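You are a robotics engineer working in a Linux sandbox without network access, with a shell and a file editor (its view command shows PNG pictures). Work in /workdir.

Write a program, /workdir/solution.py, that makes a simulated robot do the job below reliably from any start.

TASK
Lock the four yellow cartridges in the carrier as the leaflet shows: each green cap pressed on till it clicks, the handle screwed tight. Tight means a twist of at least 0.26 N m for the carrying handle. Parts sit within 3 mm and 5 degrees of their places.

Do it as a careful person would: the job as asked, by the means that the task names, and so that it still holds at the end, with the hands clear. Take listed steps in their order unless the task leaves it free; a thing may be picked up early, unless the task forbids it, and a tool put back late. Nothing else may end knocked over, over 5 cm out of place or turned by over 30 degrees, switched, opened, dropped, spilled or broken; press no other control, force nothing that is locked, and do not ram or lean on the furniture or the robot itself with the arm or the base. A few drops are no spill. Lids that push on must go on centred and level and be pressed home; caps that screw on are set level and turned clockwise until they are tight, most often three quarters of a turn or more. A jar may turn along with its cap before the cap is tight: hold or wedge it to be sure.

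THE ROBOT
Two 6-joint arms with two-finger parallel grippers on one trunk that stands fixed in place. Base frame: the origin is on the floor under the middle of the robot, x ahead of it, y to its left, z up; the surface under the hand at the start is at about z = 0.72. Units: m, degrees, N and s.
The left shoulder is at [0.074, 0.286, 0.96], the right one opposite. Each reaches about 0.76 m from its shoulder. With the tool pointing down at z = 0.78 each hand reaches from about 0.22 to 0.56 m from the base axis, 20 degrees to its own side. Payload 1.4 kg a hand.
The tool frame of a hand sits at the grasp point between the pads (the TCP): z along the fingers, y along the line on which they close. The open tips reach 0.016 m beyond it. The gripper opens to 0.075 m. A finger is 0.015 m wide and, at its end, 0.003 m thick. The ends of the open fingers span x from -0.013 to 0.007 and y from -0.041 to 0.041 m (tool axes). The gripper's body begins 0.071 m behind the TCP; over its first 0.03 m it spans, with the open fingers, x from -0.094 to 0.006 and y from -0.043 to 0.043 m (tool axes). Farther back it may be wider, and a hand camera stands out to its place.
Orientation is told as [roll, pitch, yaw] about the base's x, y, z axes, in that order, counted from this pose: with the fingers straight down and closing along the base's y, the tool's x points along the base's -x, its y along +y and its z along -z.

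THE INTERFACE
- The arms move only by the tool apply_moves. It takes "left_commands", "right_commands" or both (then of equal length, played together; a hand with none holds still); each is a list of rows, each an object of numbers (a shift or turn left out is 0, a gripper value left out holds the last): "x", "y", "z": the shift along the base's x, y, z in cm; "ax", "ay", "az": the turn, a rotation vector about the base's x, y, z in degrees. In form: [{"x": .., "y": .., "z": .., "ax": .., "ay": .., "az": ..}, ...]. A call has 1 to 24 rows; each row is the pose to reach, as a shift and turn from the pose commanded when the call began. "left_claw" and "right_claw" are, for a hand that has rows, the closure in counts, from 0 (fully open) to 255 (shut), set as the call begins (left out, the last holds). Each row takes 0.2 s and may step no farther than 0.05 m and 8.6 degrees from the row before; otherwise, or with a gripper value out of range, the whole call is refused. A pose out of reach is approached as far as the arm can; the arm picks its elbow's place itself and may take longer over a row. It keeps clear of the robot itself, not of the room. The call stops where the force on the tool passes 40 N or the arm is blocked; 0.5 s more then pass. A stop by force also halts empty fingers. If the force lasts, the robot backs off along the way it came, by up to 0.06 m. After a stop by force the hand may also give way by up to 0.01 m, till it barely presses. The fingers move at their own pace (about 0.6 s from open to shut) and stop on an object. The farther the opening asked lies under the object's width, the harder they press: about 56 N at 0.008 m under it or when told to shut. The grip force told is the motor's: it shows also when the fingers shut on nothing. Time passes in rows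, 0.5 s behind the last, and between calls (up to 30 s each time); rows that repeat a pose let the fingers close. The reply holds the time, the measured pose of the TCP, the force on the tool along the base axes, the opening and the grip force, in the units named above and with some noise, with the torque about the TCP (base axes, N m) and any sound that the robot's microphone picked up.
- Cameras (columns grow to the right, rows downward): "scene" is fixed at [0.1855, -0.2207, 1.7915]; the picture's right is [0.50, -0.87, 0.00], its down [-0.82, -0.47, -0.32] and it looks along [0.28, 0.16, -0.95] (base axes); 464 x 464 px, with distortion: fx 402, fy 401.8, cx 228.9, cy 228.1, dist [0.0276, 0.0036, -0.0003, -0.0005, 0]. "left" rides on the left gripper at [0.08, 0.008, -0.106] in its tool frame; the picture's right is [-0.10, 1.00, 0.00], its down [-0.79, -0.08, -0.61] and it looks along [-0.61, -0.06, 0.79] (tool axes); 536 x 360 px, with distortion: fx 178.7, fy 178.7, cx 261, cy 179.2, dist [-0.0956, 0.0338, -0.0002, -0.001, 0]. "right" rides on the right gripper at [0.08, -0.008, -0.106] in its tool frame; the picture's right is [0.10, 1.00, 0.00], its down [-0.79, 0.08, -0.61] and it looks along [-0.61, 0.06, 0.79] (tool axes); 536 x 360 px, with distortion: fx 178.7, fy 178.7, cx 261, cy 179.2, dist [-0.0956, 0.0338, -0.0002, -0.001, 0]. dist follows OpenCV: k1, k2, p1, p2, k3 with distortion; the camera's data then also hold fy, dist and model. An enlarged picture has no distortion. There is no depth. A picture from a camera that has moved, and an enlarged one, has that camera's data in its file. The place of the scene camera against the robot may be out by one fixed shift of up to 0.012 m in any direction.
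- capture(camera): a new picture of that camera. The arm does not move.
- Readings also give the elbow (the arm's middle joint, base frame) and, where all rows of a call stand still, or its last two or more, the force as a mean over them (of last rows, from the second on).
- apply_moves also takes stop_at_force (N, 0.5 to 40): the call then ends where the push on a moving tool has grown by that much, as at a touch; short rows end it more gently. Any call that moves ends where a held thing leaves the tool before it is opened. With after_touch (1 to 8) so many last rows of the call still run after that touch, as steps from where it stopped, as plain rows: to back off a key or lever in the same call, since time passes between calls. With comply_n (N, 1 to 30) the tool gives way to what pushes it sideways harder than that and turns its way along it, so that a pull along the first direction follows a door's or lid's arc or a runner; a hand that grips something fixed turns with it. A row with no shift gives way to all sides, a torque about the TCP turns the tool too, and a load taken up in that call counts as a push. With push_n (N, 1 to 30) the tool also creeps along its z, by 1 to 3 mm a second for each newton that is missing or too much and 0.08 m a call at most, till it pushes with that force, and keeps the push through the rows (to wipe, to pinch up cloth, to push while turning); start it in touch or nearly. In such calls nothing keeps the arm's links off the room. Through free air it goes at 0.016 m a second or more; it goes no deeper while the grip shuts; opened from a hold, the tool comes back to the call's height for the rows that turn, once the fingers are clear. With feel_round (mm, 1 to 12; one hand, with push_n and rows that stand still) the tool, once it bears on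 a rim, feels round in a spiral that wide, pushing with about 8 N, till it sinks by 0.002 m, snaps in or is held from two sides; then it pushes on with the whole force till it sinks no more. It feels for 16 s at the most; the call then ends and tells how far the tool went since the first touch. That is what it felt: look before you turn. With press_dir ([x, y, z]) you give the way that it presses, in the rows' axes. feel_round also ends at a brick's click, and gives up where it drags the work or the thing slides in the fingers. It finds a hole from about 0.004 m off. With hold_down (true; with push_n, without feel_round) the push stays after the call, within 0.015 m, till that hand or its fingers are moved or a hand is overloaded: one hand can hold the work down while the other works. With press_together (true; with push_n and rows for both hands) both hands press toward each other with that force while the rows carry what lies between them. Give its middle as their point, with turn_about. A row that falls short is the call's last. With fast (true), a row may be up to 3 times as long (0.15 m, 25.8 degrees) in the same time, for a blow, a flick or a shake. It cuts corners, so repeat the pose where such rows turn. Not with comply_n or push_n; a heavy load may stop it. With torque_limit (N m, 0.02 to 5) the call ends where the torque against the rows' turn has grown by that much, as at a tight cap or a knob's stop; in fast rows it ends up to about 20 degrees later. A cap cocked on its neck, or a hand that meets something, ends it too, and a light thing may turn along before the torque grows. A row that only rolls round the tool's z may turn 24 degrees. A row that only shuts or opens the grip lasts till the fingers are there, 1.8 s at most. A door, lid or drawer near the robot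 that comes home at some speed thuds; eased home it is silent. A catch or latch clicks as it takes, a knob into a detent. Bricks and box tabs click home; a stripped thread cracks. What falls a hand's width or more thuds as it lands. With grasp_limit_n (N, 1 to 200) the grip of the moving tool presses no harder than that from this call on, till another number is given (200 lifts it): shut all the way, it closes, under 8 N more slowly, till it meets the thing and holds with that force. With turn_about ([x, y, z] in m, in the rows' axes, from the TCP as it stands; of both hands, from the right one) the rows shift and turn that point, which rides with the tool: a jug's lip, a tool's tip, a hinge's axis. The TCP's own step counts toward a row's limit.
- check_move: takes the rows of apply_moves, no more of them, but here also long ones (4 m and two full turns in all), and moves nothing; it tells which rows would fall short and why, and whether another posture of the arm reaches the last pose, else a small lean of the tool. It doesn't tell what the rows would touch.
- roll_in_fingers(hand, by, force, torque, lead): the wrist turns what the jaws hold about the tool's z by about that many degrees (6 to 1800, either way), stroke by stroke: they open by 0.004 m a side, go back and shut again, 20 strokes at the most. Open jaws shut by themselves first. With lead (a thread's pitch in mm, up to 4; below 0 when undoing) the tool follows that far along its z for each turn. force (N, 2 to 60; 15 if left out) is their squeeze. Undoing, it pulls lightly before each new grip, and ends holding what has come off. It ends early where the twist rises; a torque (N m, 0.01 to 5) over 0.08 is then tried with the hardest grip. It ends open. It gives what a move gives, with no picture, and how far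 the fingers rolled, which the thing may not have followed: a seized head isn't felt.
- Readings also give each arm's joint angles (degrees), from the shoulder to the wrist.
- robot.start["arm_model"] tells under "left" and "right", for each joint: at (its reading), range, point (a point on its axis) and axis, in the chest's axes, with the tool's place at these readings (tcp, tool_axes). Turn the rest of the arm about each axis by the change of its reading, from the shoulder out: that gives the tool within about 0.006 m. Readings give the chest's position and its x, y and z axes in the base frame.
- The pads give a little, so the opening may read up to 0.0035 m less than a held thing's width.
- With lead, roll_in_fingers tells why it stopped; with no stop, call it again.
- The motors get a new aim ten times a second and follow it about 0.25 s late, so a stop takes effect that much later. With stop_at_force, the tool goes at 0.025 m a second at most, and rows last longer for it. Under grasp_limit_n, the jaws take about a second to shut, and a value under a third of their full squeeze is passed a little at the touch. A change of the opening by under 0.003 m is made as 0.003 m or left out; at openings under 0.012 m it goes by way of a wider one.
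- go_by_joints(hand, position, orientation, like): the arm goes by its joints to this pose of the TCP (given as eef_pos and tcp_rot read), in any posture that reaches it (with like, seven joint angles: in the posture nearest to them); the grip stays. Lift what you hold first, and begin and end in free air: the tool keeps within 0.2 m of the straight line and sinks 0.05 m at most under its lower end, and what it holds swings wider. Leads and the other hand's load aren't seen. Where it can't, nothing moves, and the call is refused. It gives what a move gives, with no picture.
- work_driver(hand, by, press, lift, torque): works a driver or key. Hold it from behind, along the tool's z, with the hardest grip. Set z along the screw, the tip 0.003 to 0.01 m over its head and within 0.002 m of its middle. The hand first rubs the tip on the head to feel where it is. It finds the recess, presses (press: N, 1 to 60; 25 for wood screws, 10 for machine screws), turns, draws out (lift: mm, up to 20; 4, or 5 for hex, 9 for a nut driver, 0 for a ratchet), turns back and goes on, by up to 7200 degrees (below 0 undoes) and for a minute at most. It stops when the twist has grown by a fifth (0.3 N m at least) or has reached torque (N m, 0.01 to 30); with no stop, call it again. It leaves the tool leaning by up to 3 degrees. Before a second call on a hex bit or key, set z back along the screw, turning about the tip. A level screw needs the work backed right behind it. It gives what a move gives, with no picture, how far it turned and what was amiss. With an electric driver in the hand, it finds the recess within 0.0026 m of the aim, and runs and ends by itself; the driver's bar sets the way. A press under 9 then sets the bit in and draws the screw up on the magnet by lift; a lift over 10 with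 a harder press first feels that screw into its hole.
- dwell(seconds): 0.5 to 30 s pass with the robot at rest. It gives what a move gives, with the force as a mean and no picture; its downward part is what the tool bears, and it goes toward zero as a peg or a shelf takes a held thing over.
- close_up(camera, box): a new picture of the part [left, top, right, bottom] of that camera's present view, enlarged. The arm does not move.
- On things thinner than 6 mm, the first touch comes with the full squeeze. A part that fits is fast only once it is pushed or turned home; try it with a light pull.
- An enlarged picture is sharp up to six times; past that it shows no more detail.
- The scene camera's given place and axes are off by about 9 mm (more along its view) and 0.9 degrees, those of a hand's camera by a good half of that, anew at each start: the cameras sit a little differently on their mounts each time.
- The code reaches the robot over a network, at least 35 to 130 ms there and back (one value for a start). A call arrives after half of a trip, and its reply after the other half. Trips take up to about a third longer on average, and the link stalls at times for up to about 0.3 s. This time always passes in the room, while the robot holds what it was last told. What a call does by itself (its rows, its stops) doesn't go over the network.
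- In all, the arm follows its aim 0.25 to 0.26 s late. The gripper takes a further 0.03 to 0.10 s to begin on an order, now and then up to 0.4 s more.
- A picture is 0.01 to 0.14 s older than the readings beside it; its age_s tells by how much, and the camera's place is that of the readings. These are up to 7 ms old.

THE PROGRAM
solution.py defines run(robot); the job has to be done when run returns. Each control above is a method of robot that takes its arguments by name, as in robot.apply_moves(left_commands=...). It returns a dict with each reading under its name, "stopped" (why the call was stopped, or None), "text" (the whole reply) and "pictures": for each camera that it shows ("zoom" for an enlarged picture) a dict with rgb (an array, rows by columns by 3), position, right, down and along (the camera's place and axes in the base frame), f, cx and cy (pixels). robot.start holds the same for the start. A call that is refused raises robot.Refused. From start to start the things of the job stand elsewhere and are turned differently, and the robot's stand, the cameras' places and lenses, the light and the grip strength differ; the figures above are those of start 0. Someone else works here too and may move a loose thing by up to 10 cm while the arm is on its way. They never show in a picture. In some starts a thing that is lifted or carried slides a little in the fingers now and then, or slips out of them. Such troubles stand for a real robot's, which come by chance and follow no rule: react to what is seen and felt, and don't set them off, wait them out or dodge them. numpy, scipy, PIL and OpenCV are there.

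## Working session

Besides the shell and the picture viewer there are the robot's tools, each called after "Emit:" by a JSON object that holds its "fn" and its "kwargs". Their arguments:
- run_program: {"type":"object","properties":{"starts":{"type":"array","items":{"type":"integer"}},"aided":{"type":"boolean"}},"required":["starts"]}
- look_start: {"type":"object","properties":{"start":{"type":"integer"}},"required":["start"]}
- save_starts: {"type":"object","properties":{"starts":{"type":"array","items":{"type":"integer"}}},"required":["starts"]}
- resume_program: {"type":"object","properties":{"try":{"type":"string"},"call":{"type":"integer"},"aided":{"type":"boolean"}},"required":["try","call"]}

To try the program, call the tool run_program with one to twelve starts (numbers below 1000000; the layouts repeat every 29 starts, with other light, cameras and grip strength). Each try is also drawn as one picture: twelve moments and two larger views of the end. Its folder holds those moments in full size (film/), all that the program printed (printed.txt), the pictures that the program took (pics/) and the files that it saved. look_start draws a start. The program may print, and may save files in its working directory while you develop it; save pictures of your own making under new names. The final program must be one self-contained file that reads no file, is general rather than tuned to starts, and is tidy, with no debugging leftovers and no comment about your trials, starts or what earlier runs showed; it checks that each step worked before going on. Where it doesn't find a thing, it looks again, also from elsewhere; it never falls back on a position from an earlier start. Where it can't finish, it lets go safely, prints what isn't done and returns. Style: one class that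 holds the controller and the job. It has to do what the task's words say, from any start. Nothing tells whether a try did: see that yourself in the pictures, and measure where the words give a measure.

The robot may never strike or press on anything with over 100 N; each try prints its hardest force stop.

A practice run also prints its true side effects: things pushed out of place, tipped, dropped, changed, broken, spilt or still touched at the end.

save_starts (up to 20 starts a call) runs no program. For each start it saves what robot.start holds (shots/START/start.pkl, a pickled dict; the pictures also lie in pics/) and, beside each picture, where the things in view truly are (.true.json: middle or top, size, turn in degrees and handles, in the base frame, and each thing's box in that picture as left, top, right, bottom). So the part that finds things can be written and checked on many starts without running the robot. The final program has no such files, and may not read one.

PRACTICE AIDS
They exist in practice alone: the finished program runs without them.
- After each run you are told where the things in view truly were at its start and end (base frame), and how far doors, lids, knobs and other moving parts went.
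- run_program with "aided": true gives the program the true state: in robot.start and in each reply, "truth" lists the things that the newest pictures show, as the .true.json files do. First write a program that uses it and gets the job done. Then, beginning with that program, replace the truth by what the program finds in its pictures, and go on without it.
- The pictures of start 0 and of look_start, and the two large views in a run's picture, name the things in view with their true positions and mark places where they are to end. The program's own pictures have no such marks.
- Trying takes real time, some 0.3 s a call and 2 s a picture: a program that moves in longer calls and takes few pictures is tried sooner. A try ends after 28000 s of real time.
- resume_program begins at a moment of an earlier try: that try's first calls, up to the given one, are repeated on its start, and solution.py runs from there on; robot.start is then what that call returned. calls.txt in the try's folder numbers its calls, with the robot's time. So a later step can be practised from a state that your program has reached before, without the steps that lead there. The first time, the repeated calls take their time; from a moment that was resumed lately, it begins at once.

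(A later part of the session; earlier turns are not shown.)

```bash
cd /workdir/my; cat src/40_core* src/50_find*
```

```text
# ---------------------------------------------------------------- the job

class CarrierJob:
    """The controller of both arms and the job that it does."""

    def __init__(self, robot):
        self.robot, self.random = robot, np.random.default_rng(0)
        self.arms = []
        for i, (name, side) in enumerate(SIDES.items()):
            shoulder = shift(*robot.start["chest position"]) @ shift(0.06, 0.3 * side)
            self.arms.append(Record(name=name, side=side, slots=slice(30 * i, 30 * i + 30), shoulder=shoulder,
                                    errors=ERROR_MEAN.copy(), load=(6, UP, 0), aim=None, lag=0, held=None,
                                    width=0, origin=None, white=np.ones(3), view=None))
        self.covariance = np.diag(np.tile(ERROR_SPREAD, 2) ** 2)
        self.things, self.lost, self.failed = [], [], []
        for kind in [CARRIER] + [CARTRIDGE] * 4 + [YOKE] + [CAP] * 4 + [HANDLE]:
            count = len(self.covariance)
            self.covariance = np.pad(self.covariance, (0, 6))
            self.lost.append(Record(slots=slice(count, count + 6), kind=kind, pose=EYE, on=None,
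                                    seat=None, match=None, shown=0, told=False, votes=0, zone=[]))
        self.carrier, self.board, self.daring = self.lost[0], None, 0
        self.clicked, self.screwed, self.tight = False, 0, False
        self.body = [block(300, 440, 805, 860, at=shift(-0.135)), block(300, 440, 0, 805, at=shift(-0.17)),
                     drum(50, 860, 1800, shift(-0.1)), *(drum(50, -100, 20, arm.shoulder) for arm in self.arms)]
        self.furniture = [block(400, 700, 0, 950, at=shift(0.6))]
        self.read(robot.start)
        for arm in self.arms:
            arm.aim = arm.reading

    # ------------------------------------------------------------ where arms and things truly are

    def read(self, reply):
        """Take the readings of a reply."""
        self.reply = reply
        self.clicked |= any(sound in (reply.get("heard") or "") for sound in ("snap", "click"))
        for arm in self.arms:
            axes = Rotation.from_euler("xyz", reply[arm.name + "_tcp_rot"], degrees=True).as_matrix()
            arm.reading = frame(reply[arm.name + "_eef_pos"], axes) @ pointing(0, 0)
            joints = joints_for(inv(arm.shoulder) @ arm.reading)
            if arm.aim is not None:
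                self.fade_wander(arm, np.abs(joints - arm.joints) @ JOINT_LEVERS)
            arm.joints, arm.opening = joints, reply[arm.name + "_width"]

    def fade_wander(self, arm, travel):
        kept, slots = np.exp(-travel / 0.2), np.arange(arm.slots.start, arm.slots.stop)[WANDER]
        arm.errors[WANDER] *= kept
        self.covariance[slots] *= kept
        self.covariance[:, slots] *= kept
        self.covariance[slots, slots] += (1 - kept ** 2) * ERROR_SPREAD[WANDER] ** 2

    def true_joints(self, arm):
        sag = arm.errors[SOFTNESS] * weight_torques(arm.joints, LINK_MASSES + [arm.load])
        return arm.joints + arm.errors[OFFSETS] + sag

    def true_links(self, arm, joints):
        links = arm.shoulder @ twist(arm.errors[SHOULDER]) @ link_poses(joints)
        links[..., 6, :, :] = links[..., 6, :, :] @ twist(arm.errors[WANDER])
        return links

    def tool(self, arm):
        return self.true_links(arm, self.true_joints(arm))[6]

    def solve(self, arm, tool):
        """True joint angles for true poses of the tool."""
        return joints_for(inv(arm.shoulder @ twist(arm.errors[SHOULDER])) @ tool @ inv(twist(arm.errors[WANDER])))

    def tool_with_slopes(self, arm, joints, load, mount=None):
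        """True pose of the tool, or of the camera on its mount, and how it changes with the unknowns."""
        errors = arm.errors + np.vstack([np.zeros(30), 1e-6 * np.eye(30)])
        joints = joints + errors[:, OFFSETS] + errors[:, SOFTNESS] * weight_torques(joints, LINK_MASSES + [load])
        poses = arm.shoulder @ twist(errors[:, SHOULDER]) @ link_poses(joints)[:, 6] @ twist(errors[:, WANDER])
        if mount is not None:
            poses = poses @ mount @ twist(errors[:, MOUNT])
        slopes = np.zeros((6, len(self.covariance)))
        slopes[:, arm.slots] = untwist(inv(poses[0]) @ poses[1:]).T / 1e-6
        return poses[0], slopes

    def pose_with_slopes(self, thing):
        """True pose of a thing, which may ride on an arm or on the carrier, and its slopes."""
        if thing.on is None:
            under, slopes = EYE, np.zeros((6, len(self.covariance)))
        elif thing.on in self.arms:
            under, slopes = self.tool_with_slopes(thing.on, thing.on.joints, thing.on.load)
        else:
            under, slopes = self.pose_with_slopes(thing.on)
        slopes = adjoint(inv(thing.pose)) @ slopes
        slopes[:, thing.slots] += np.eye(6)
        return under @ thing.pose, slopes

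    def pose(self, thing):
        if thing.on in self.arms:
            return self.tool(thing.on) @ thing.pose
        return thing.pose if thing.on is None else self.pose(thing.on) @ thing.pose

    def middle(self, thing):
        return apply(self.pose(thing), thing.kind.middle)[0]

    def believe(self, thing, on, pose, turns, shifts, pivot=None):
        """Start afresh with a thing's pose on its support, with spreads (degrees, mm) along the support's axes."""
        thing.on, thing.pose = on, pose
        self.covariance[thing.slots] = self.covariance[:, thing.slots] = 0
        self.doubt(thing, turns, shifts, pivot)

    def doubt(self, thing, turns, shifts, pivot=None):
        pivot = apply(thing.pose, thing.kind.middle)[0] if pivot is None else pivot
        spread = adjoint(inv(thing.pose) @ frame(pivot)) * np.r_[np.multiply(turns, DEG), np.multiply(shifts, MM)]
        self.covariance[thing.slots, thing.slots] += spread @ spread.T

    def correct(self, step):
        for arm in self.arms:
            arm.errors = arm.errors + step[arm.slots]
        for thing in self.things:
            thing.pose = thing.pose @ twist(step[thing.slots])

    # ------------------------------------------------------------ looking

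    def balls(self, arm, joints=None, opening=None):
        """Middles and radii of the balls that cover an arm."""
        links = self.true_links(arm, self.true_joints(arm) if joints is None else joints)
        lumps = arm_lumps(arm.side, arm.opening if opening is None else opening)
        middles = np.concatenate([apply(links[..., link, :, :], balls[:, :3]) for link, balls in lumps], -2)
        return middles, np.concatenate([balls[:, 3] for _, balls in lumps])

    def other(self, arm):
        return self.arms[arm is self.arms[0]]

    def camera(self, view):
        return self.tool_with_slopes(view.arm, view.joints, view.load, view.mount)

    def picture(self, arm, box=None):
        """A new view of a hand camera, whole or enlarged."""
        if box is None:
            shot = self.robot.capture(camera=arm.name)["pictures"][arm.name]
        else:
            shot = self.robot.close_up(camera=arm.name, box=[int(edge) for edge in box])["pictures"]["zoom"]
        axes = Rotation.from_matrix(np.c_[shot["right"], shot["down"], shot["along"]]).as_matrix()
        image = cv2.GaussianBlur(np.asarray(shot["rgb"] / arm.white, np.float32), (0, 0), 0.8)
        other = self.other(arm)
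        links = self.true_links(other, self.true_joints(other))
        view = Record(arm=arm, joints=arm.joints, load=arm.load, image=image, like=likeness(image),
                      mount=inv(arm.reading) @ frame(shot["position"], axes),
                      focal=np.array([shot["f"], shot.get("fy") or shot["f"]]),
                      centre=np.array([shot["cx"], shot["cy"]]),
                      distortion=np.zeros(5) if shot.get("dist") is None else shot["dist"],
                      hand=[wrap(balls) for _, balls in arm_lumps(arm.side, arm.opening)[-4:]],
                      beside=[wrap(balls, links[link]) for link, balls in arm_lumps(other.side, other.opening)]
                      + [PLATFORM])
        arm.view = view if box is None else arm.view
        return view

    def balance_white(self, view):
        """Take the camera's colour cast from the grey fingers."""
        mask = np.zeros(view.image.shape[:2], np.uint8)
        for corners, _ in self.robot_in(view, EYE)[2:4]:
            cv2.fillConvexPoly(mask, cv2.convexHull(project(view, corners).astype(np.int32)), 1)
        grey = view.image[cv2.erode(mask, np.ones((25, 25))) > 0] + 0.1
        view.arm.white = view.arm.white * np.median(grey / grey.mean(1, keepdims=True), 0)

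    def robot_in(self, view, camera):
        """The hulls of the robot that may hide things in a view, in the camera's frame."""
        mount = view.mount @ twist(view.arm.errors[MOUNT])
        return [(apply(inv(eye), corners), planes @ eye)
                for eye, hulls in ((mount, view.hand), (camera, view.beside)) for corners, planes in hulls]

    def sightings(self, view, things):
        """For each of the things in a view: its pose seen from the camera, the slopes of that, its edges."""
        camera, camera_slopes = self.camera(view)
        scene = [(inv(camera) @ self.pose(thing), thing.kind) for thing in self.things]
        hulls, found = self.robot_in(view, camera), []
        for thing in things:
            pose, slopes = self.pose_with_slopes(thing)
            pose = inv(camera) @ pose
            edges = visible_edges(view, pose, thing.kind, scene, hulls)
            if len(edges.points) >= 8:
                found.append(Record(thing=thing, pose=pose, edges=edges, edge_slopes=edge_slopes(view, pose, edges),
                                    slopes=slopes - adjoint(inv(pose)) @ camera_slopes))
        return found

    def measure(self, view, sighting, stage):
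        """Seek the edges of a sighting, from stage to stage in a narrower band."""
        edges, outward = sighting.edges, sighting.edge_slopes[:, :6] @ sighting.slopes
        spread = np.sqrt(((outward @ self.covariance) * outward).sum(1).mean())
        sighting.finest = 2.5 + 0.6 * MM * np.median(norm(sighting.edge_slopes[:, 3:6], axis=1))
        sighting.reach = max(sighting.finest, min(3 * spread + 1, 45) * 0.55 ** stage)
        if stage == 0 and sighting.reach > 8:
            sighting.offsets = edges.normals @ slide_edges(view, edges, sighting.thing.kind.colour, sighting.reach)
            sighting.strength = np.full(len(edges.points), 0.5)
        else:
            sighting.offsets, sighting.strength = seek_edges(view, edges, sighting.reach)
        sighting.misses = sighting.offsets

    def absorb(self, view, things):
        """Iterated Kalman update from a view. Leaves in each thing the share of its outline that matched."""
        count = len(self.covariance)
        moved, last = np.zeros(count), False
        for thing in things:
            thing.match = None
        for stage in range(9):
            sightings = self.sightings(view, things)
            for seen in sightings:
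                self.measure(view, seen, stage)
                if last:
                    hits = (seen.strength > 0.25) & (np.abs(seen.offsets) < 0.55 * seen.finest)
                    outer = ~seen.edges.inner * np.where(seen.edges.paint == STEEL, 0.3, 1)
                    seen.thing.match = hits @ outer / outer.sum() if outer.sum() > 6 else None
                    seen.thing.shown = outer.sum()
            if last:
                sightings = [seen for seen in sightings if (seen.thing.match or 0) > 0.45]
            for softness in (1, 0.6, 0.45):
                information, pull = np.zeros((count, count)), np.zeros(count)
                for seen in sightings:
                    weights = seen.strength / (1 + (seen.misses / (softness * seen.reach)) ** 2) ** 2
                    weights = weights * np.where(seen.edges.paint == STEEL, 0.3, 1) * (3 / seen.reach) ** 2
                    square, line = edge_information(seen.pose, seen.edge_slopes, seen.offsets, weights)
                    information += seen.slopes.T @ square @ seen.slopes
                    pull += seen.slopes.T @ line
                gain = np.linalg.solve(np.eye(count) + self.covariance @ information, self.covariance)
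                step = gain @ (pull + information @ moved) - moved
                for seen in sightings:
                    seen.misses = seen.offsets - seen.edge_slopes[:, :6] @ seen.slopes @ step
            self.correct(step)
            moved += step
            if last:
                break
            last = stage == 7 or all(seen.reach <= seen.finest for seen in sightings)
        self.covariance = (gain + gain.T) / 2

    # ------------------------------------------------------------ finding things

    def inside_board(self, places):
        """How far places (x, y) lie within the rim of the board."""
        if self.board is None:
            return np.ones(np.shape(places)[:-1])
        return (BOARD_HALF - np.abs((places - self.board[:2, 3]) @ self.board[:2, :2])).min(-1)

    def floor(self, places):
        return np.where(self.inside_board(places) > 0, BOARD_TOP, TABLE_TOP)

    def uncovered(self, view, things):
        """Mask of the pixels in which neither the robot nor one of these things shows."""
        camera = self.camera(view)[0]
        mask = np.ones(view.image.shape[:2], np.uint8)
        shapes = [corners for corners, _ in self.robot_in(view, camera)]
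        shapes += [apply(inv(camera) @ self.pose(thing), block_skin(box)) for thing in things for box in thing.kind.blocks]
        for corners in shapes:
            corners = corners[corners[:, 2] > 0.25 * norm(corners, axis=1)]
            if len(corners) > 2:
                cv2.fillConvexPoly(mask, cv2.convexHull(project(view, corners).astype(np.int32)), 0)
        return cv2.erode(mask, np.ones((3, 3))).astype(np.float32)

    def overhead(self, views, masks, colour, height):
        """Map of the table: how well the views agree on a colour at a height over it."""
        points = np.dstack([TABLE_CELLS, self.floor(TABLE_CELLS) + height])
        total, weight = 0, 0.4
        for view, mask in zip(views, masks):
            camera = self.camera(view)[0]
            pixels = project(view, apply(inv(camera), points))
            seen = sample(mask, pixels, cv2.BORDER_CONSTANT) * ramp(norm(points - camera[:3, 3], axis=2), 0.95, 0.55)
            total, weight = total + seen * sample(np.ascontiguousarray(view.like[..., colour]), pixels), weight + seen
        return (total / weight).astype(np.float32)

    def guesses(self, kind, rest, views):
        """Places where a part may rest in this way, likeliest first: each a score and the poses that fit there."""
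        masks = [self.uncovered(view, self.things) for view in views]
        if kind is CARTRIDGE:  # its steel top may hide all of its yellow
            masks = [mask * (1 - 0.8 * view.like[..., STEEL]) for mask, view in zip(masks, views)]
        height = apply(rest, kind.middle)[0, 2]
        levels = {0: 1} if height < 0.06 else {-0.13: -0.3, -0.07: 0.4, 0: 0.4, 0.06: 0.4, 0.13: -0.3}
        evidence = sum(weight * self.overhead(views, masks, kind.colour, height + h) for h, weight in levels.items())
        angles, filters = zip(*footprints(kind, rest))
        scores = np.array([cv2.filter2D(evidence, -1, kernel, borderType=cv2.BORDER_CONSTANT) for kernel in filters])
        if self.board is not None:  # neither beyond the table nor in the leaflet's pictures
            x, y = np.moveaxis((TABLE_CELLS - self.board[:2, 3]) @ self.board[:2, :2], -1, 0)
            scores *= (np.abs(y) < 0.52) & (x > -0.25) & (x < np.where(y > 0.01, 0.35, 0.21))
        poses = turn(Z, np.array(angles)) @ rest
        for _ in range(6):
            best = np.unravel_index(scores.argmax(), scores.shape)
            if scores[best] < 0.2:
                break
            near = norm(TABLE_CELLS - TABLE_CELLS[best[1:]], axis=2) < np.ptp(kind.skin, axis=0).min() / 2 + 0.01
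            places, rivals, chosen = TABLE_CELLS[near], scores[:, near], []
            for i in np.argsort(-rivals.max(1)):
                if rivals[i].max() > 0.8 * scores[best] and all(pose[:3, 2] @ poses[i][:3, 2] < 0.5 for pose in chosen):
                    place = places[rivals[i].argmax()]
                    chosen.append(shift(*place, self.floor(place)) @ poses[i])
            yield scores[best], chosen[:3]
            scores[:, near] = 0

    def rest(self, thing, pose, spread):
        """Believe that a thing rests at about this pose. At the board's rim its height and tilt are open."""
        at_rim = abs(self.inside_board(apply(pose, thing.kind.middle)[0, :2])) < 0.025
        tilt = 0.15 if lean(pose) % np.pi < DEG else 15 if at_rim else 2 if thing.kind in SMALL else 0.5
        height = 10 if at_rim or thing.kind is YOKE else 0.4
        self.believe(thing, None, pose, (tilt, tilt, 6), (spread, spread, height))

    def snapshot(self):
        return (self.covariance.copy(), [arm.errors.copy() for arm in self.arms],
                [(thing, thing.on, thing.pose, thing.match) for thing in self.things])

    def restore(self, snapshot):
        self.covariance = snapshot[0].copy()
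        for arm, errors in zip(self.arms, snapshot[1]):
            arm.errors = errors.copy()
        for thing, *state in snapshot[2]:
            thing.on, thing.pose, thing.match = state

    def by_showing(self, thing, views):
        """The views that show a thing, those that show most of it first."""
        shown = [sum(len(seen.edges.points) for seen in self.sightings(view, [thing])) for view in views]
        return [views[i] for i in np.argsort(shown)[::-1] if shown[i]]

    def painted(self, thing, view):
        """The share of a thing's patch in a view that has its paints, and the area of that patch in pixels."""
        camera = self.camera(view)[0]
        pose = inv(camera) @ self.pose(thing)
        skin = apply(pose, thing.kind.skin)
        skin = skin[:, :2] / np.maximum(skin[:, 2:], 0.03)
        low, high = skin.min(0) - 0.01, skin.max(0) + 0.01
        rays = np.c_[np.array(list(product(*np.linspace(low, high, 70).T))), np.ones(4900)]
        depth, paint = cast([(pose, thing.kind)], rays)
        others = [(inv(camera) @ self.pose(other), other.kind) for other in self.things if other is not thing]
        pixels = project(view, rays)[None]
        like = np.choose(paint, [sample(np.ascontiguousarray(view.like[..., i]), pixels)[0] for i in range(6)])
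        like = np.maximum(like, 0.5 * (paint == STEEL))  # steel may mirror any colour
        seen = sample(self.uncovered(view, []), pixels, cv2.BORDER_CONSTANT)[0] * (depth < cast(others, rays)[0])
        return (like @ seen + 0.5) / (seen.sum() + 1), seen.sum() * np.prod((high - low) * view.focal) / 4900

    def choose_pose(self, thing, poses, views, spread):
        """Fit a resting thing from each of some rival poses and keep the best fit; its mean match."""
        before, trials = self.snapshot(), []
        for pose in poses:
            self.rest(thing, pose, spread)
            matches = []
            for view in self.by_showing(thing, views)[:4]:
                self.absorb(view, [thing])
                matches += [thing.match] if thing.match is not None else []
            patches = [self.painted(thing, view) for view in views if len(poses) > 1]
            fill = sum((share - 0.4) * area for share, area in patches)
            trials.append(Record(match=sum(matches) / (len(matches) + (0.4 if thing.kind in SMALL else 0.1)), fill=fill, after=self.snapshot()))
            self.restore(before)
        self.note("rivals", thing, poses, trials)
        least = max(0.45, 0.75 * max(trial.match for trial in trials))
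        best = max(trials, key=lambda trial: (trial.match > least, trial.fill))
        if best.match > least:
            self.restore(best.after)
        return best.match > least

    def find(self, thing, views, spread=8):
        """Search the views for a lost thing, among what isn't one of the known things."""
        for rest in thing.kind.rests:
            guesses = list(self.guesses(thing.kind, rest, views))
            self.things.append(thing)
            if any(self.choose_pose(thing, poses, views, spread) for _, poses in guesses):
                self.lost.remove(thing)
                return True
            self.things.remove(thing)
        return False

    def find_all(self, views):
        failed = set()
        for thing in list(self.lost):
            if thing.kind.name not in failed and not self.find(thing, views):
                failed.add(thing.kind.name)

    def find_carrier(self, views):
        """Find the carrier in the single view that shows it best, as the arms are not yet known well."""
        best = [max([score for score, _ in self.guesses(CARRIER, EYE, [view])], default=0) for view in views]
        for i in np.argsort(best)[::-1]:
            if self.find(self.carrier, [views[i]], 25):
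                for view in self.by_showing(self.carrier, views[:i] + views[i + 1:]):
                    self.absorb(view, [self.carrier])
                return True
        return False

    def lose(self, thing):
        """Give up a thing's pose, and keep clear of where it may be now."""
        if thing in self.lost:
            return
        height = np.ptp(thing.kind.skin[:, 2]) / MM
        thing.zone = [drum(100 + np.abs(thing.kind.skin[:, :2]).max() / MM, 0, height,
                           shift(*self.middle(thing)[:2], BOARD_TOP))]
        thing.on = thing.seat = thing.match = None
        thing.told, thing.votes = False, 0
        self.things.remove(thing)
        self.lost.append(thing)

    def refit(self, views):
        """Go through the views once more with all known things, giving less weight to the first fits."""
        self.covariance[:60, :60] += np.diag(np.tile(0.2 * ERROR_SPREAD, 2) ** 2)
        for thing in self.things:
            self.doubt(thing, (0, 0, 1), (3, 3, 0))
        for view in views:
            self.fade_wander(view.arm, 1)
            self.absorb(view, self.things)

    def note(self, *what):
        pass
```

```bash
cd /workdir/my; cat src/60_move*
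```

```text
    # ------------------------------------------------------------ keeping clear

    def obstacles(self, skip=()):
        blocks = self.body + self.furniture + [box for thing in self.lost for box in thing.zone]
        for thing in self.things:
            if thing not in skip and thing.on not in self.arms:
                pose = self.pose(thing)
                blocks += [Record(half=box.half, corner=box.corner, at=pose @ box.at) for box in thing.kind.blocks]
        return blocks

    def clearance(self, arm, joints, blocks, opening=None, laden=False, other=None):
        """Least gap to the blocks, the other arm and the arm itself for each row of joint angles."""
        points, radii = self.balls(arm, joints, opening)
        beside, beside_radii = self.balls(self.other(arm), other)
        own = np.full(len(joints), np.inf)
        if laden and arm.held:
            skin = apply(self.true_links(arm, joints)[:, 6] @ arm.held.pose, arm.held.kind.skin)
            points, radii = np.concatenate([points, skin], 1), np.r_[radii, np.zeros(skin.shape[1])]
        few = np.flatnonzero((radii > 0.02) | (np.arange(len(radii)) % 4 == 0))
        gaps = cdist(points[:, few].reshape(-1, 3), beside[::2]) - beside_radii[::2]
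        own = np.minimum(own, (gaps.min(1).reshape(len(joints), -1) - radii[few]).min(1) - 0.03)
        hand = few[few >= 12]
        gaps = norm(points[:, hand, None] - points[:, None, :4], axis=3).min(2) - radii[hand] - radii[0]
        least = np.minimum(np.minimum(own, gaps.min(1)), 0.06)
        x, y, z = (np.ascontiguousarray(points[..., i]) for i in range(3))
        for box in blocks:
            low, high = (box.at[:3, 3] + way * (np.abs(box.at[:3, :3]) @ box.half + 0.09) for way in (-1, 1))
            row, ball = np.nonzero((z < high[2]) & (x > low[0]) & (x < high[0]) & (y > low[1]) & (y < high[1]))
            if len(row):
                np.minimum.at(least, row, block_distance(box, apply(inv(box.at), points[row, ball])) - radii[ball])
        return least

    def trunk_gap(self, arm, joints, opening, push=0):
        """How much nearer to its trunk the robot would let a hand come; it goes by the pose that is commanded."""
        balls = np.vstack([balls for _, balls in arm_lumps(arm.side, opening)[3:]])
        joints = joints + weight_torques(joints, [(6, 0 * UP, push / 9.81)]) / JOINT_STIFFNESS
        points = apply(self.commands(arm, joints), balls[:, :3])
        return (block_distance(self.body[0], apply(inv(self.body[0].at), points)) - balls[:, 3]).min(-1) - 5 * MM

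    def room(self, arm, joints):
        return joint_room(joints - arm.errors[OFFSETS])

    def route(self, arm, goal, margin):
        """Corners in joint space of a way to the goal that keeps a margin, except near its ends. None if none is found.

        Two random trees grow from the ends, in turn by shifts of the tool and toward poses between the ends.
        """
        blocks, ends = self.obstacles(), np.array([self.true_joints(arm), goal])
        end_gaps, least_room = self.clearance(arm, ends, blocks, laden=True), min(0, self.room(arm, ends).min())

        def rays(starts, targets, longest=np.inf):
            """How far, as a share, each straight way is free."""
            lengths = norm((targets - starts) * JOINT_LEVERS, axis=1) + 1e-9
            count = int(min(lengths.max(), longest) / 0.014) + 2
            shares = np.minimum(1, longest / lengths)[:, None] * np.arange(count + 1) / count
            joints = (starts[:, None] + shares[:, 1:, None] * (targets - starts)[:, None]).reshape(-1, 6)
            away = norm((joints[:, None] - ends) * JOINT_LEVERS, axis=2)
            wanted = np.minimum((end_gaps - 2 * MM + 3 * margin * away).min(1), margin)
            fine = (self.clearance(arm, joints, blocks, laden=True) > wanted) & (self.room(arm, joints) > least_room - DEG)
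            return shares[np.arange(len(starts)), fine.reshape(len(starts), -1).cumprod(1).sum(1)]

        def shortened(way):
            corners = [0]
            while corners[-1] < len(way) - 1:
                here = corners[-1]
                later = np.arange(len(way) - 1, here, -1)
                corners.append(later[((rays(way[[here] * len(later)], way[later]) == 1) | (later == here + 1)).argmax()])
            return way[corners]

        nodes, parents, trees, tried = ends, [None, None], np.array([0, 1]), set()
        for _ in range(25):
            ours, theirs = np.flatnonzero(trees == 0), np.flatnonzero(trees == 1)
            spans = cdist(nodes[ours] * JOINT_LEVERS, nodes[theirs] * JOINT_LEVERS)
            spans[[i in tried for i in ours]] += 0.3
            spans[:, [j in tried for j in theirs]] += 0.3
            pairs = np.unravel_index(np.argsort(spans, None)[:40:10], spans.shape)
            pairs = np.c_[ours[pairs[0]], theirs[pairs[1]]]
            tried.update(pairs.ravel())
            for way in pairs[rays(*nodes[pairs.T]) == 1].tolist():
                while parents[way[0]] is not None:
                    way.insert(0, parents[way[0]])
                while parents[way[-1]] is not None:
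                    way.append(parents[way[-1]])
                return shortened(nodes[way])
            for tree, members in enumerate((ours, theirs)):
                stops = between(*self.true_links(arm, ends)[:, 6], self.random.uniform(0, 1, 12))
                stops = turn(Z, self.random.normal(0, 0.4, 12)) @ twist(self.random.normal(0, 0.15, (12, 6))) @ stops
                stops[:, :3, 3] = self.random.uniform([0.2, -0.35, 0.85], [0.6, 0.35, 1.25], (12, 3))
                targets = self.solve(arm, stops)
                starts = members[cdist(targets * JOINT_LEVERS, nodes[members] * JOINT_LEVERS).argmin(1)]
                movers = np.r_[starts, starts[:4]]
                shifts = frame(self.random.normal([0, 0, 0.05], 0.05, (len(movers), 3)))
                targets = np.vstack([targets, self.solve(arm, shifts @ self.true_links(arm, nodes[movers])[:, 6])])
                starts = np.r_[starts, movers]
                steps = rays(nodes[starts], targets, 0.12)[:, None] * (targets - nodes[starts])
                grown = norm(steps * JOINT_LEVERS, axis=1) > 0.02
                nodes = np.vstack([nodes, (nodes[starts] + steps)[grown]])
                parents += list(starts[grown])
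                trees = np.r_[trees, np.full(grown.sum(), tree)]
        return None

    # ------------------------------------------------------------ moving

    def loaded(self, arm, joints):
        """Joint angles to command so that the soft joints, under their load, come to these readings."""
        return joints - weight_torques(joints, [arm.load]) / JOINT_STIFFNESS

    def command(self, arm, joints):
        joints = np.clip(self.loaded(arm, joints) + arm.lag, JOINT_LOW - JOINT_RESERVE, JOINT_HIGH + JOINT_RESERVE)
        return arm.shoulder @ link_poses(joints)[..., 6, :, :]

    def bear(self, arm, force, place=None):
        """From the next move on, carry a weight at a place in the tool frame; below zero, press down there."""
        arm.load = (6, arm.load[1] if place is None else place, force / 9.81)

    def commands(self, arm, joints):
        """Poses to command for true joint angles."""
        sag = arm.errors[SOFTNESS] * weight_torques(joints, LINK_MASSES + [arm.load])
        return self.command(arm, joints - arm.errors[OFFSETS] - sag)

    def send(self, arm, joints, **options):
        return self.play(arm, self.commands(arm, joints), **options)

    def play(self, arm, commands, touching=False, step=0.048, **options):
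        """Move through commanded poses. A hand that touches something may be stopped; gives the reason."""
        poses, before = [], arm.aim
        for pose in commands:
            way = untwist(inv(before) @ pose)
            parts = int(max(norm(way[:3]) / (8.2 * DEG), norm(way[3:]) / step)) + 1
            poses += list(between(before, pose, np.arange(1, parts + 1) / parts))
            before = pose
        for poses in np.array_split(np.array(poses), (len(poses) + 23) // 24):
            shifts = (poses[:, :3, 3] - arm.aim[:3, 3]) * 100
            turns = untwist(poses @ inv(arm.aim))[:, :3] / DEG
            rows = [dict(zip(("x", "y", "z", "ax", "ay", "az"), row)) for row in np.c_[shifts, turns].tolist()]
            self.read(self.robot.apply_moves(**{arm.name + "_commands": rows}, **options))
            stopped, barred = self.reply["stopped"], re.search(BARRED, self.reply["text"])
            if barred and not stopped:
                stopped, last = "kept off the robot's own body", poses[int(barred[1]) - 1]
                arm.aim = between(last, arm.aim, min(1, float(barred[2]) / (norm((last - arm.aim)[:3, 3]) + 1e-6)))
            else:
                arm.aim = arm.reading if stopped else poses[-1]
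            self.check_hold(arm)
            if stopped and not touching:
                raise RuntimeError(f"the {arm.name} arm was {stopped}")
            if stopped:
                return stopped
        if not touching:
            arm.lag = (joints_for(inv(arm.shoulder) @ arm.aim) - self.loaded(arm, arm.joints)).clip(-MOST_LAG, MOST_LAG)
        return None

    def check_hold(self, arm):
        if arm.held and arm.opening < 0.5 * arm.width:
            thing, arm.held = arm.held, None
            self.lose(thing)
            self.bear(arm, 0)
            raise RuntimeError(f"the {thing.kind.name} slipped out of the fingers")

    def fingers(self, arm, opening):
        closure = round(255 * (1 - np.clip(opening / FULL_OPENING, 0, 1)))
        self.read(self.robot.apply_moves(**{arm.name + "_commands": [{"x": 0.0}], arm.name + "_claw": closure}))

    def glide(self, arm, goal, step=0.015, **options):
        """Go straight to a true pose of the tool."""
        start = self.tool(arm)
        way = untwist(inv(start) @ goal)
        rows = int(max(norm(way[3:]), 0.25 * norm(way[:3])) / step) + 1
        return self.send(arm, self.solve(arm, between(start, goal, np.arange(1, rows + 1) / rows)), step=1.5 * step, **options)

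    def settle(self, arm, goal, way=UP, within=0.7 * MM, tries=4):
        """Work the tool against the joints' friction onto the line through a pose along a way."""
        for _ in range(tries):
            miss = goal[:3, 3] - self.tool(arm)[:3, 3]
            if norm(np.cross(miss, way)) < within and abs(miss @ way) < 3 * within:
                break
            self.glide(arm, between(self.tool(arm), goal, 0.8))

    def travel(self, arm, goal):
        """Go to true joint angles on a free way, more slowly where it is narrow. False if there is none."""
        for margin in (0.022, 0.016, 0.01):
            corners = self.route(arm, goal, margin)
            if corners is not None:
                break
        else:
            return False
        line = np.vstack([np.linspace(a, b, int(norm((b - a) * JOINT_LEVERS) / 0.008) + 2)[1:]
                          for a, b in zip(corners, corners[1:])])
        line = np.vstack([corners[0], line])
        tools = self.true_links(arm, line)[:, 6]
        steps = untwist(inv(tools[:-1]) @ tools[1:])
        lengths = np.maximum(norm(steps[:, 3:], axis=1), 0.33 * norm(steps[:, :3], axis=1))
        from_end = np.minimum(np.cumsum(lengths), np.cumsum(lengths[::-1])[::-1])
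        gaps = self.clearance(arm, line[1:], self.obstacles(), laden=True)
        pace = np.clip(np.minimum(0.008 + 0.8 * gaps, 0.012 + 0.7 * from_end), 0.008, 0.035 if arm.held else 0.045)
        clock = np.r_[0, np.cumsum(lengths / pace)]
        ticks = np.linspace(0, clock[-1], int(clock[-1]) + 2)[1:]
        self.send(arm, np.column_stack([np.interp(ticks, clock, angles) for angles in line.T]))
        self.rebase(arm)
        return True

    def rebase(self, arm):
        """Reckon further commands from where a free arm has come to rest."""
        arm.lag = 0
        arm.aim = self.command(arm, arm.joints)

    def reach(self, arm, tool):
        return self.room(arm, self.solve(arm, tool)) > -3 * DEG and self.travel(arm, self.solve(arm, tool))

    def park(self, arm):
        return np.abs(arm.joints - PARKED).max() < 4 * DEG or self.travel(arm, self.true_joints(arm) - arm.joints + PARKED)
```

```bash
cd /workdir/my; cat src/70_hands*
```

```text
    # ------------------------------------------------------------ looking again

    def matched(self, thing):
        """Share of the outlines of a thing and of what rides on it that matched last; NaN if too little showed."""
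        shown = [other for other in self.things if thing in (other, other.on) and other.match is not None]
        total = sum(other.shown for other in shown)
        return sum(other.shown * other.match for other in shown) / total if total > 12 else np.nan

    def reconsider(self, thing, views, turns, shifts, pivot=None, start=None):
        """Fit a thing, with what rides on it, under more doubt. The new pose is kept only if it matches much better."""
        before, match = self.snapshot(), self.matched(thing)
        if match < (0.45 if thing.kind in SMALL else 0.8):
            paint = self.painted(thing, views[0])[0]
            thing.pose = thing.pose if start is None else start
            self.doubt(thing, turns, shifts, pivot)
            for view in views:
                self.absorb(view, [other for other in self.things if thing in (other, other.on)])
            if not self.matched(thing) > max(match + 0.17, 0.55) or self.painted(thing, views[0])[0] < paint - 0.01:
                self.restore(before)
            self.note("reconsider", thing, match)

    def gone(self, thing, view):
        return self.matched(thing) < 0.25 and self.painted(thing, view)[0] < 0.3

    def review(self, view):
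        """Learn from a view. What it doesn't show at its place is sought in it anew, first nearby."""
        self.doubt(self.carrier, (0, 0, 0.2), (0.4, 0.4, 0))
        self.absorb(view, self.things)
        large = [thing for thing in self.things if thing.on is None and thing.kind not in SMALL]
        for thing in [thing for thing in large if self.matched(thing) < 0.4]:
            self.reconsider(thing, [view], (0, 0, 8), (15, 15, 0))
            if thing is not self.carrier and self.gone(thing, view):
                self.note("gone", thing)
                self.lose(thing)
        self.find_all([view])

    def enlarge(self, arm, things):
        """Learn from an enlarged view of some things. Gives it in a list, which is empty if they show large already."""
        things = [thing for thing in things if thing in self.things]
        if not things:
            return []
        to_camera = inv(self.tool(arm) @ arm.view.mount @ twist(arm.errors[MOUNT]))
        points = np.vstack([apply(to_camera @ self.pose(thing), thing.kind.skin) for thing in things])
        size = np.array(arm.view.image.shape[1::-1])
        pixels = project(arm.view, points).clip(0, size)
        share = max(*(np.ptp(pixels, axis=0) + 24) / size, 0.275 * MM * arm.view.focal[0] / points[:, 2].mean(), 1 / 6)
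        if share > 0.8:
            return []
        corner = np.clip((pixels.min(0) + pixels.max(0) - share * size) / 2, 0, (1 - share) * size)
        view, earlier = self.picture(arm, [*corner, *(corner + share * size)]), [thing.match for thing in self.things]
        self.absorb(view, self.things)
        for thing, match in zip(self.things, earlier):
            thing.match = match if thing.match is None else thing.match
        return [view]

    def ringed(self, view, pose, clear):
        """How clearly (-1 to 1) a cartridge at this pose before the camera shows the rings round its valve."""
        points, light = apply(pose, VALVE), np.log(view.image.sum(2) + 30)
        pixels, fine = project(view, points)[None], MM * view.focal[0] / norm(points[0])
        detail = np.abs(cv2.GaussianBlur(light, (0, 0), 0.3 * fine) - cv2.GaussianBlur(light, (0, 0), 2.5 * fine))
        seen = sample(clear, pixels, cv2.BORDER_CONSTANT)[0] * (cast([(pose, CARTRIDGE)], points)[0] > 0.99)
        return np.mean(seen * (2 * ramp(sample(detail, pixels)[0], 0.03, 0.1) - 1))

    def hollow(self, view, pose, clear):
        """How clearly (-1 to 1) a cap at this pose before the camera shows a dark mouth within a light rim."""
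        pixels = project(view, apply(pose, MOUTH))
        colours = sample(view.image, pixels)
        green, light = likeness(colours)[5:, :, GREEN] > 0.5, np.log(colours[..., 1] + 15)
        seen = green.any(0) * sample(clear, pixels, cv2.BORDER_CONSTANT).min(0)
        facing = ramp(pose[:3, 2] @ pose[:3, 3] / norm(pose[:3, 3]), 0.2, 0.4)
        return facing * np.mean(seen * (2 * ramp((light[5:] * green).max(0) - light[:5].mean(0), 0.15, 0.4) - 1))

    def weigh_ends(self, thing, view):
        """Vote on which way round a cartridge or a cap is, as their outlines hardly tell."""
        clear = self.uncovered(view, [other for other in self.things if other is not thing])
        clear, to_camera = cv2.erode(clear, np.ones((15, 15))), inv(self.camera(view)[0])
        middle, marked = frame(self.middle(thing)), self.hollow if thing.kind is CAP else self.ringed
        flipped = middle @ turn(Z if lies(thing.pose) else X, np.pi) @ inv(middle) @ thing.pose
        thing.votes += marked(view, to_camera @ thing.pose, clear) - marked(view, to_camera @ flipped, clear)
        self.note("ends", thing, view, thing.votes)
        if thing.votes < 0:
            thing.votes = -thing.votes
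            self.rest(thing, flipped, 3)

    def examine(self, thing, views):
        """Judge from close views if a loose thing is still there, and if it rests as it seemed to from afar."""
        self.reconsider(thing, views, (0, 0, 8), (12, 12, 0))
        if self.gone(thing, views[0]):
            self.lose(thing)
            return
        if thing.kind is CAP and self.matched(thing) < 0.7:
            place, before = self.middle(thing)[:2], thing.pose
            poses = shift(*place, self.floor(place)) @ np.array([*CAP.rests[:2], *YAWS[:18:3] @ CAP.rests[2]])
            self.choose_pose(thing, [before, *poses], views, 4)
            thing.votes *= before[:3, 2] @ thing.pose[:3, 2] > 0.7
        if thing.kind is CAP or thing.kind is CARTRIDGE and lies(thing.pose):
            self.weigh_ends(thing, views[-1])

    def look(self, arm, *things):
        """Look with a hand camera, and once more enlarged at the given things."""
        view = self.picture(arm)
        self.review(view)
        views = [view] + self.enlarge(arm, things)
        self.note("look", arm, things, views)
        return views

    # ------------------------------------------------------------ choosing grasps

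    def effort(self, arm, tools, thing, width, rise=EYE, push=0):
        """Cost of coming to, pushing at, rising from and leaving each of these tool poses; infinite if it can't be done."""
        back = thing.kind.approach
        stages = np.stack([tools, rise @ tools, tools @ shift(z=-0.4 * back), tools @ shift(z=-back)], -3)
        joints = self.solve(arm, stages)
        room = self.room(arm, joints).min(-1)
        cost, near = np.full(room.shape, np.inf), room > -(1 + self.daring) * DEG
        if near.any():
            gaps = self.clearance(arm, joints[near].reshape(-1, 6), self.obstacles([thing]), opening_for(width), other=PARKED)
            gap = (gaps.reshape(-1, 4) - np.array([0, 2, 2, 5]) * MM).min(1)
            gap = np.minimum(gap, self.trunk_gap(arm, joints[near][:, ::2], opening_for(width)).min(1))
            strain = ramp(room[near], 20 * DEG, 0) ** 2 + 0.1 * (joints[near][:, 0, 4:] ** 2).sum(1)
            risk = 2 * ramp(gap, 18 * MM, 0) ** 2 + 24 * ramp(gap, 4 * MM, -6 * MM) + 24 * ramp(room[near], 2 * DEG, -4 * DEG)
            if push:
                risk += 4 * ramp(self.trunk_gap(arm, joints[near][:, 0], width, push), 0, -25 * MM)
            cost[near] = np.where(gap > -(1 + self.daring) * MM, strain + risk, np.inf)
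        return cost

    def efforts(self, thing, place):
        """Table over arms, yaws and grasps of what it costs to hold a thing at a place."""
        kind = thing.kind
        tools = place.pose @ YAWS[:, None] @ kind.grasps
        usable = (kind.yaws | (place.period == 1))[:, None] & (tools[..., 2, 2] < 0.2)
        table = np.full((2,) + usable.shape, np.inf)
        for (row, arm), width in product(zip(table, self.arms), set(kind.widths)):
            some = usable & (kind.widths == width)
            row[some] = self.effort(arm, tools[some], thing, width, place.rise, place.push)
        lever = norm((tools[..., :3, 3] - apply(place.pose, kind.middle))[..., :2], axis=-1)
        return table + (kind.mass * lever / 0.01) ** 2

    def resting(self, kind, pose):
        """A place on the board or table. A part may be put there turned by any multiple of the period."""
        return Record(pose=pose, rise=LIFT, push=0, period=kind.period, seat=None)

    def canted(self, kind, seat, aside=(0, 0)):
        """Move that leans a part in its seat outward, and shifts it outward and sideways."""
        pose = self.carrier.pose @ shift(*seat[:3, 3]) @ turn(Z, np.arctan2(seat[1, 3], seat[0, 3]))
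        return pose @ shift(*aside) @ turn(Y, kind.cant) @ inv(pose)

    def seating(self, kind, seat):
        """A place on the carrier."""
        return Record(pose=self.carrier.pose @ seat, rise=shift(z=kind.hover) @ self.canted(kind, seat), push=kind.push,
                      period=kind.period if kind is YOKE else 1, seat=seat)

    def stops(self, thing):
        """Free places on the board where a thing can be put down to be grasped anew."""
        kind = thing.kind
        blocks = [box for box in self.obstacles([thing]) if box.at[2, 3] + box.half[2] > BOARD_TOP + 5 * MM]
        cells = TABLE_CELLS[::5, ::5]
        points = np.dstack([cells, np.full(cells.shape[:2], BOARD_TOP + 0.02)])
        gaps = np.min([block_distance(box, apply(inv(box.at), points)) for box in blocks], 0).astype(np.float32)
        spots = cells[(self.inside_board(cells) > 0.02) & (cells[..., 0] > 0.25)]
        stretch = np.abs(norm(np.abs(spots) - [0.06, 0.3], axis=1) - 0.36)
        stops, rests, now = [], kind.rests, frame([0, 0, 0], self.pose(thing)[:3, :3])
        if kind is HANDLE and all(abs(lean(now) - lean(rest)) > 10 * DEG for rest in rests):  # propped up; it will settle
            rests = rests + [shift(*-apply(now, kind.middle)[0, :2], -apply(now, kind.skin)[:, 2].min()) @ now]
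        for rest in rests:
            level = lean(rest) % np.pi < DEG
            for pose in YAWS[:kind.period if level else None:3] @ rest:
                skin = apply(pose, kind.skin)[:, :2]
                gap = sample(gaps, ((spots[:, None] + skin - cells[0, 0]) / (5 * CELL))[..., ::-1]).min(1)
                inside = self.inside_board(spots[:, None] + 0.6 * skin).min(1)
                merit = np.minimum(gap, 0.1) + np.minimum(inside, 0.05) - 0.3 * stretch
                merit[np.minimum(gap, inside) < 0.015] = -np.inf
                for side in (1, -1) * (3 if level else 2):
                    best = (merit - (side * spots[:, 1] < 0)).argmax()
                    if merit[best] > -np.inf:
                        stops.append(self.resting(kind, shift(*spots[best], BOARD_TOP) @ pose))
                        merit[norm(spots - spots[best], axis=1) < 0.1] = -np.inf
        return stops

    def plan(self, thing, goals, stops=(), direct=True):
        """The first leg of the cheapest way to bring a thing to one of the goals, perhaps by way of stops."""
        kind, places = thing.kind, [*goals, *stops]
        costs = np.where(kind.yaws[:, None], kind.costs, np.inf)
        tables = np.array([self.efforts(thing, place) for place in places])
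        puts = np.array([np.min([np.roll(table, step, 1) for step in range(0, len(YAWS), place.period)], 0)
                         for table, place in zip(tables, places)])
        left = np.r_[np.zeros(len(goals)), np.full(len(stops), np.inf)][:, None, None, None]
        for _ in range(3 if stops else 0):
            onward = tables[len(goals):] + costs + (puts + left).min(0)
            left[len(goals):] = 3 + onward.min((1, 2, 3), keepdims=True)
        left[:len(goals)] = 0 if direct else np.inf
        takes = self.efforts(thing, self.resting(kind, self.pose(thing))) + costs
        for arm, tool in self.failed:
            unlike = norm((self.pose(thing) @ YAWS[:, None] @ kind.grasps - tool) * [1, 1, 1, 10], axis=(2, 3))
            takes[self.arms.index(arm)] += 1.5 * ramp(unlike, 1.2, 0)
        total = takes + puts + left
        place, arm, yaw, grasp = np.unravel_index(total.argmin(), total.shape)
        return Record(thing=thing, goal=places[place], arm=self.arms[arm], grasp=YAWS[yaw] @ kind.grasps[grasp],
                      width=kind.widths[grasp], cost=total.min())

    # ------------------------------------------------------------ taking and putting

    def sees(self, thing):
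        return (thing.match or 0) > 0.45

    def approach(self, arm, thing, grasp, width):
        """Bring the open fingers round a thing, looking at it on the way."""
        kind = thing.kind
        self.park(self.other(arm))
        if abs(arm.opening - opening_for(width)) > 3 * MM:
            self.fingers(arm, opening_for(width))
        if not self.reach(arm, self.pose(thing) @ grasp @ shift(z=-kind.approach)):
            raise RuntimeError(f"no free way to the {kind.name}")
        planned = apply(self.pose(thing), np.outer([0, 1], kind.middle))
        for back in (0.4 * kind.approach, 0):
            if thing.on is None:
                self.doubt(thing, (0, 0, 2), (3, 3, 0))
            views = self.look(arm, thing)
            if thing.on is None and thing in self.things:
                self.examine(thing, views)
                often = sum(norm(tool[:3, 3] - planned[1]) < 0.08 for _, tool in self.failed) > 2
                if back and not often and not self.sees(thing):
                    self.lose(thing)
            moved = norm(apply(self.pose(thing), np.outer([0, 1], kind.middle)) - planned, axis=1).max()
            if thing in self.lost or moved > 0.012:
                raise RuntimeError(f"the {kind.name} isn't where it was")
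            goal = self.pose(thing) @ grasp @ shift(z=-back)
            self.glide(arm, goal, 0.012)
            self.settle(arm, goal, goal[:3, 2], 1.2 * MM)
        self.note("at grasp", arm, thing, goal)
        if norm((self.tool(arm) - goal)[:3, 3]) > 6 * MM:
            self.draw_back(arm, thing, arm.opening)
            raise RuntimeError(f"the hand doesn't get round the {kind.name}")

    def grip(self, arm, thing, grasp, width):
        """Close the fingers on a thing."""
        self.approach(arm, thing, grasp, width)
        off = untwist(inv(self.tool(arm)) @ self.pose(thing) @ grasp) * [0, 1, 0, 1, 0, 1]
        self.fingers(arm, 0)
        if abs(arm.opening + 1.5 * MM - width) > 4 * MM:
            self.draw_back(arm, thing, opening_for(width))
            self.lose(thing)
            raise RuntimeError(f"the fingers missed the {thing.kind.name}")
        arm.held, arm.width, arm.origin = thing, width, self.resting(thing.kind, self.pose(thing))
        self.believe(thing, arm, twist(off) @ inv(grasp), (0.5, 0.7, 0.5), (0.7, 0.4, 0.7), np.zeros(3))

    def take(self, plan):
        """Grasp a thing and lift it."""
        arm = plan.arm
        self.note("plan", plan)
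        self.failed.append((arm, self.pose(plan.thing) @ plan.grasp))  # until the thing is up
        self.grip(arm, plan.thing, plan.grasp, plan.width)
        self.hold_up(arm)
        self.glide(arm, shift(z=0.04) @ self.tool(arm), 0.01)
        self.failed.pop()
        self.inspect(arm)

    def inspect(self, arm):
        """See how the held thing sits in the fingers. If its outline fits badly, it may have slid."""
        turns, shifts = np.array([0.1, 2, 0.1]), np.array([2, 0.1, 2])
        self.doubt(arm.held, 0.15 * turns, 0.15 * shifts, np.zeros(3))
        views = self.look(arm, arm.held)
        for scale in (1.5, 5, 12):
            self.reconsider(arm.held, views, scale * turns, scale * shifts, np.zeros(3))

    def carry(self, arm, goal):
        """Bring the held thing over a goal; gives the turn about the thing's axis that suits the arm there."""
        thing = arm.held
        turns = turn(Z, np.arange(0, 360, 5 if goal.period == 1 else 10 * goal.period) * DEG)
        costs = self.effort(arm, self.over(arm, goal.pose @ turns), thing, arm.width, goal.rise, goal.push)
        for i in np.argsort(costs)[:3]:
            if np.isfinite(costs[i]) and self.reach(arm, goal.rise @ self.over(arm, goal.pose @ turns[i])):
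                self.inspect(arm)
                return turns[i]
        return None

    def over(self, arm, seat, height=0):
        """Pose of the tool that holds its thing at a height over a seat."""
        return shift(z=height) @ seat @ inv(arm.held.pose)

    def height(self, arm, seat):
        return (self.pose(arm.held) - seat)[2, 3]

    def lean_on(self, arm, force):
        """From the next move on, set the held thing's weight down and press it down with a force."""
        self.bear(arm, -force, arm.held.pose[:3, 3])

    def hold_up(self, arm):
        self.bear(arm, 9.81 * arm.held.kind.mass, apply(arm.held.pose, arm.held.kind.middle)[0])

    def descend(self, arm, seat, depth=-3 * MM):
        """Lower the held thing to a height over a seat, with a light push where it lags. False if it catches."""
        while (before := self.height(arm, seat)) > depth:
            self.hold_up(arm)
            self.glide(arm, self.over(arm, seat, max(before - 7 * MM, -3 * MM)), 0.003, touching=True)
            self.note("sink", arm, seat)
            if self.height(arm, seat) > max(before - 2 * MM, depth):
                self.lean_on(arm, 2.5)
                self.glide(arm, self.over(arm, seat, self.height(arm, seat)), 0.003, touching=True)
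                self.note("sunk", arm, seat)
                if self.height(arm, seat) > max(before - 2.5 * MM, depth):
                    return False
        return True

    def lift_off(self, arm, seat):
        """Lift the held thing clear of a seat. False if it sticks there."""
        kind = arm.held.kind
        self.hold_up(arm)
        tool = shift(z=kind.hover - self.height(arm, seat)) @ self.tool(arm)
        for more in (0, 12 * MM):
            self.glide(arm, shift(z=more) @ tool, 0.005, touching=True)
            if self.height(arm, seat) > kind.entry + 3 * MM:
                self.rebase(arm)
                break
        return self.height(arm, seat) > kind.entry

    def press(self, arm, seat, force):
        """Press the held thing into a seat for a moment. The force is off again before the robot takes itself for blocked."""
        joints, commands = self.solve(arm, self.over(arm, seat)), []
        self.lean_on(arm, 0)
        while force > 5 and self.trunk_gap(arm, joints, arm.opening, force) < -5 * MM:
            force -= 1
        for share in np.interp(np.arange(1, 18), [0, 7, 10, 17], [0, 1, 1, 0]):
            self.lean_on(arm, share * force)
            commands.append(self.commands(arm, joints))
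        stopped = self.play(arm, commands, touching=True) or ""
        if "blocked" in stopped:
            self.lean_on(arm, 0.1 * force)  # the robot now aims at the reading of the bent arm, which still presses
            self.rebase(arm)
        elif "body" in stopped:
            self.play(arm, commands[-1:], touching=True, step=0.015)
        self.note("press", arm, seat)

    def confirm(self, arm, seat, count):
        """Make sure that the held thing has found its way in: a cap must click, a cartridge set upright sink on."""
        if arm.held.kind is CAP:
            self.settle(arm, self.over(arm, seat, MM), tries=7)
            self.note("sunk", arm, seat)
            self.press(arm, seat, min(23 + 3 * count, 36))
            return self.clicked
        if arm.held.kind is CARTRIDGE:
            self.hold_up(arm)
            self.glide(arm, self.over(arm, seat, self.height(arm, seat) - 3 * MM), 0.004, touching=True)
            self.note("sink", arm, seat)
            return self.descend(arm, seat, 17 * MM)
        return True

    def sink(self, arm, seat):
        """Lower the held thing onto a seat again and again, each time where the way in is likeliest, until it is in."""
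        kind, too_high, unfelt, drift = arm.held.kind, 0, np.ones(len(SPOTS)), np.zeros(2)
        for count in range(kind.pecks * kind.rounds):
            prior = np.exp(-(SPOTS ** 2).sum(1) / 2 / ((2 + count / 16) * kind.play) ** 2)
            aside, pose = SPOTS[(prior * unfelt).argmax()], self.carrier.pose @ seat
            spot = shift(*aside - drift) @ pose
            spots = [self.canted(kind, seat, nudge) @ spot for nudge in NUDGES] if kind.cant else [spot]
            self.glide(arm, self.over(arm, spots[0], kind.entry + 6 * MM), 0.004)
            self.settle(arm, self.over(arm, spots[0], kind.entry + 4 * MM))
            if any(self.descend(arm, nudged, kind.entered) for nudged in spots) and self.confirm(arm, spot, count):
                return
            *miss, height = (self.pose(arm.held) - spots[-1])[:3, 3]
            touched = aside - drift + miss
            self.note("peck", aside, touched, height)
            unfelt *= 1 - 0.9 * np.exp(-((SPOTS - touched) ** 2).sum(1) / 2 / kind.play ** 2)
            drift += 0.4 * (miss - drift)
            if not self.lift_off(arm, pose) and self.height(arm, pose) < kind.entered:
                return
            if height > kind.entry + 5 * MM or (count + 1) % kind.pecks == 0:
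                self.doubt(self.carrier, (0, 0, 1), (2, 2, 0))
                self.inspect(arm)
                unfelt **= 0.7
                too_high += height > kind.entry + 5 * MM
                if too_high > 2:
                    break
        raise RuntimeError(f"the {kind.name} doesn't go into its seat")

    def draw_back(self, arm, thing, opening):
        tool = self.tool(arm)
        self.fingers(arm, opening)
        self.glide(arm, tool @ shift(z=-thing.kind.approach), 0.012)

    def let_go(self, arm):
        """Take the load off the hand, open it, draw back and look at the thing."""
        thing, arm.held = arm.held, None
        self.bear(arm, 0)
        self.glide(arm, self.tool(arm), 0.008, touching=True)
        self.draw_back(arm, thing, arm.width + 0.014)
        return self.look(arm, thing)

    def put_down(self, arm, stop):
        """Set the held thing down on the board. False if the arm can't bring it there."""
        thing, spin = arm.held, self.carry(arm, stop)
        if spin is None:
            return False
        self.glide(arm, self.over(arm, stop.pose @ spin, 7 * MM), 0.006)
        self.descend(arm, stop.pose @ spin)
        self.rest(thing, stop.pose @ spin, 3)
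        views = self.let_go(arm)
        if thing in self.things:
            self.examine(thing, views)
        if not self.sees(thing):
            self.lose(thing)
        return True
```

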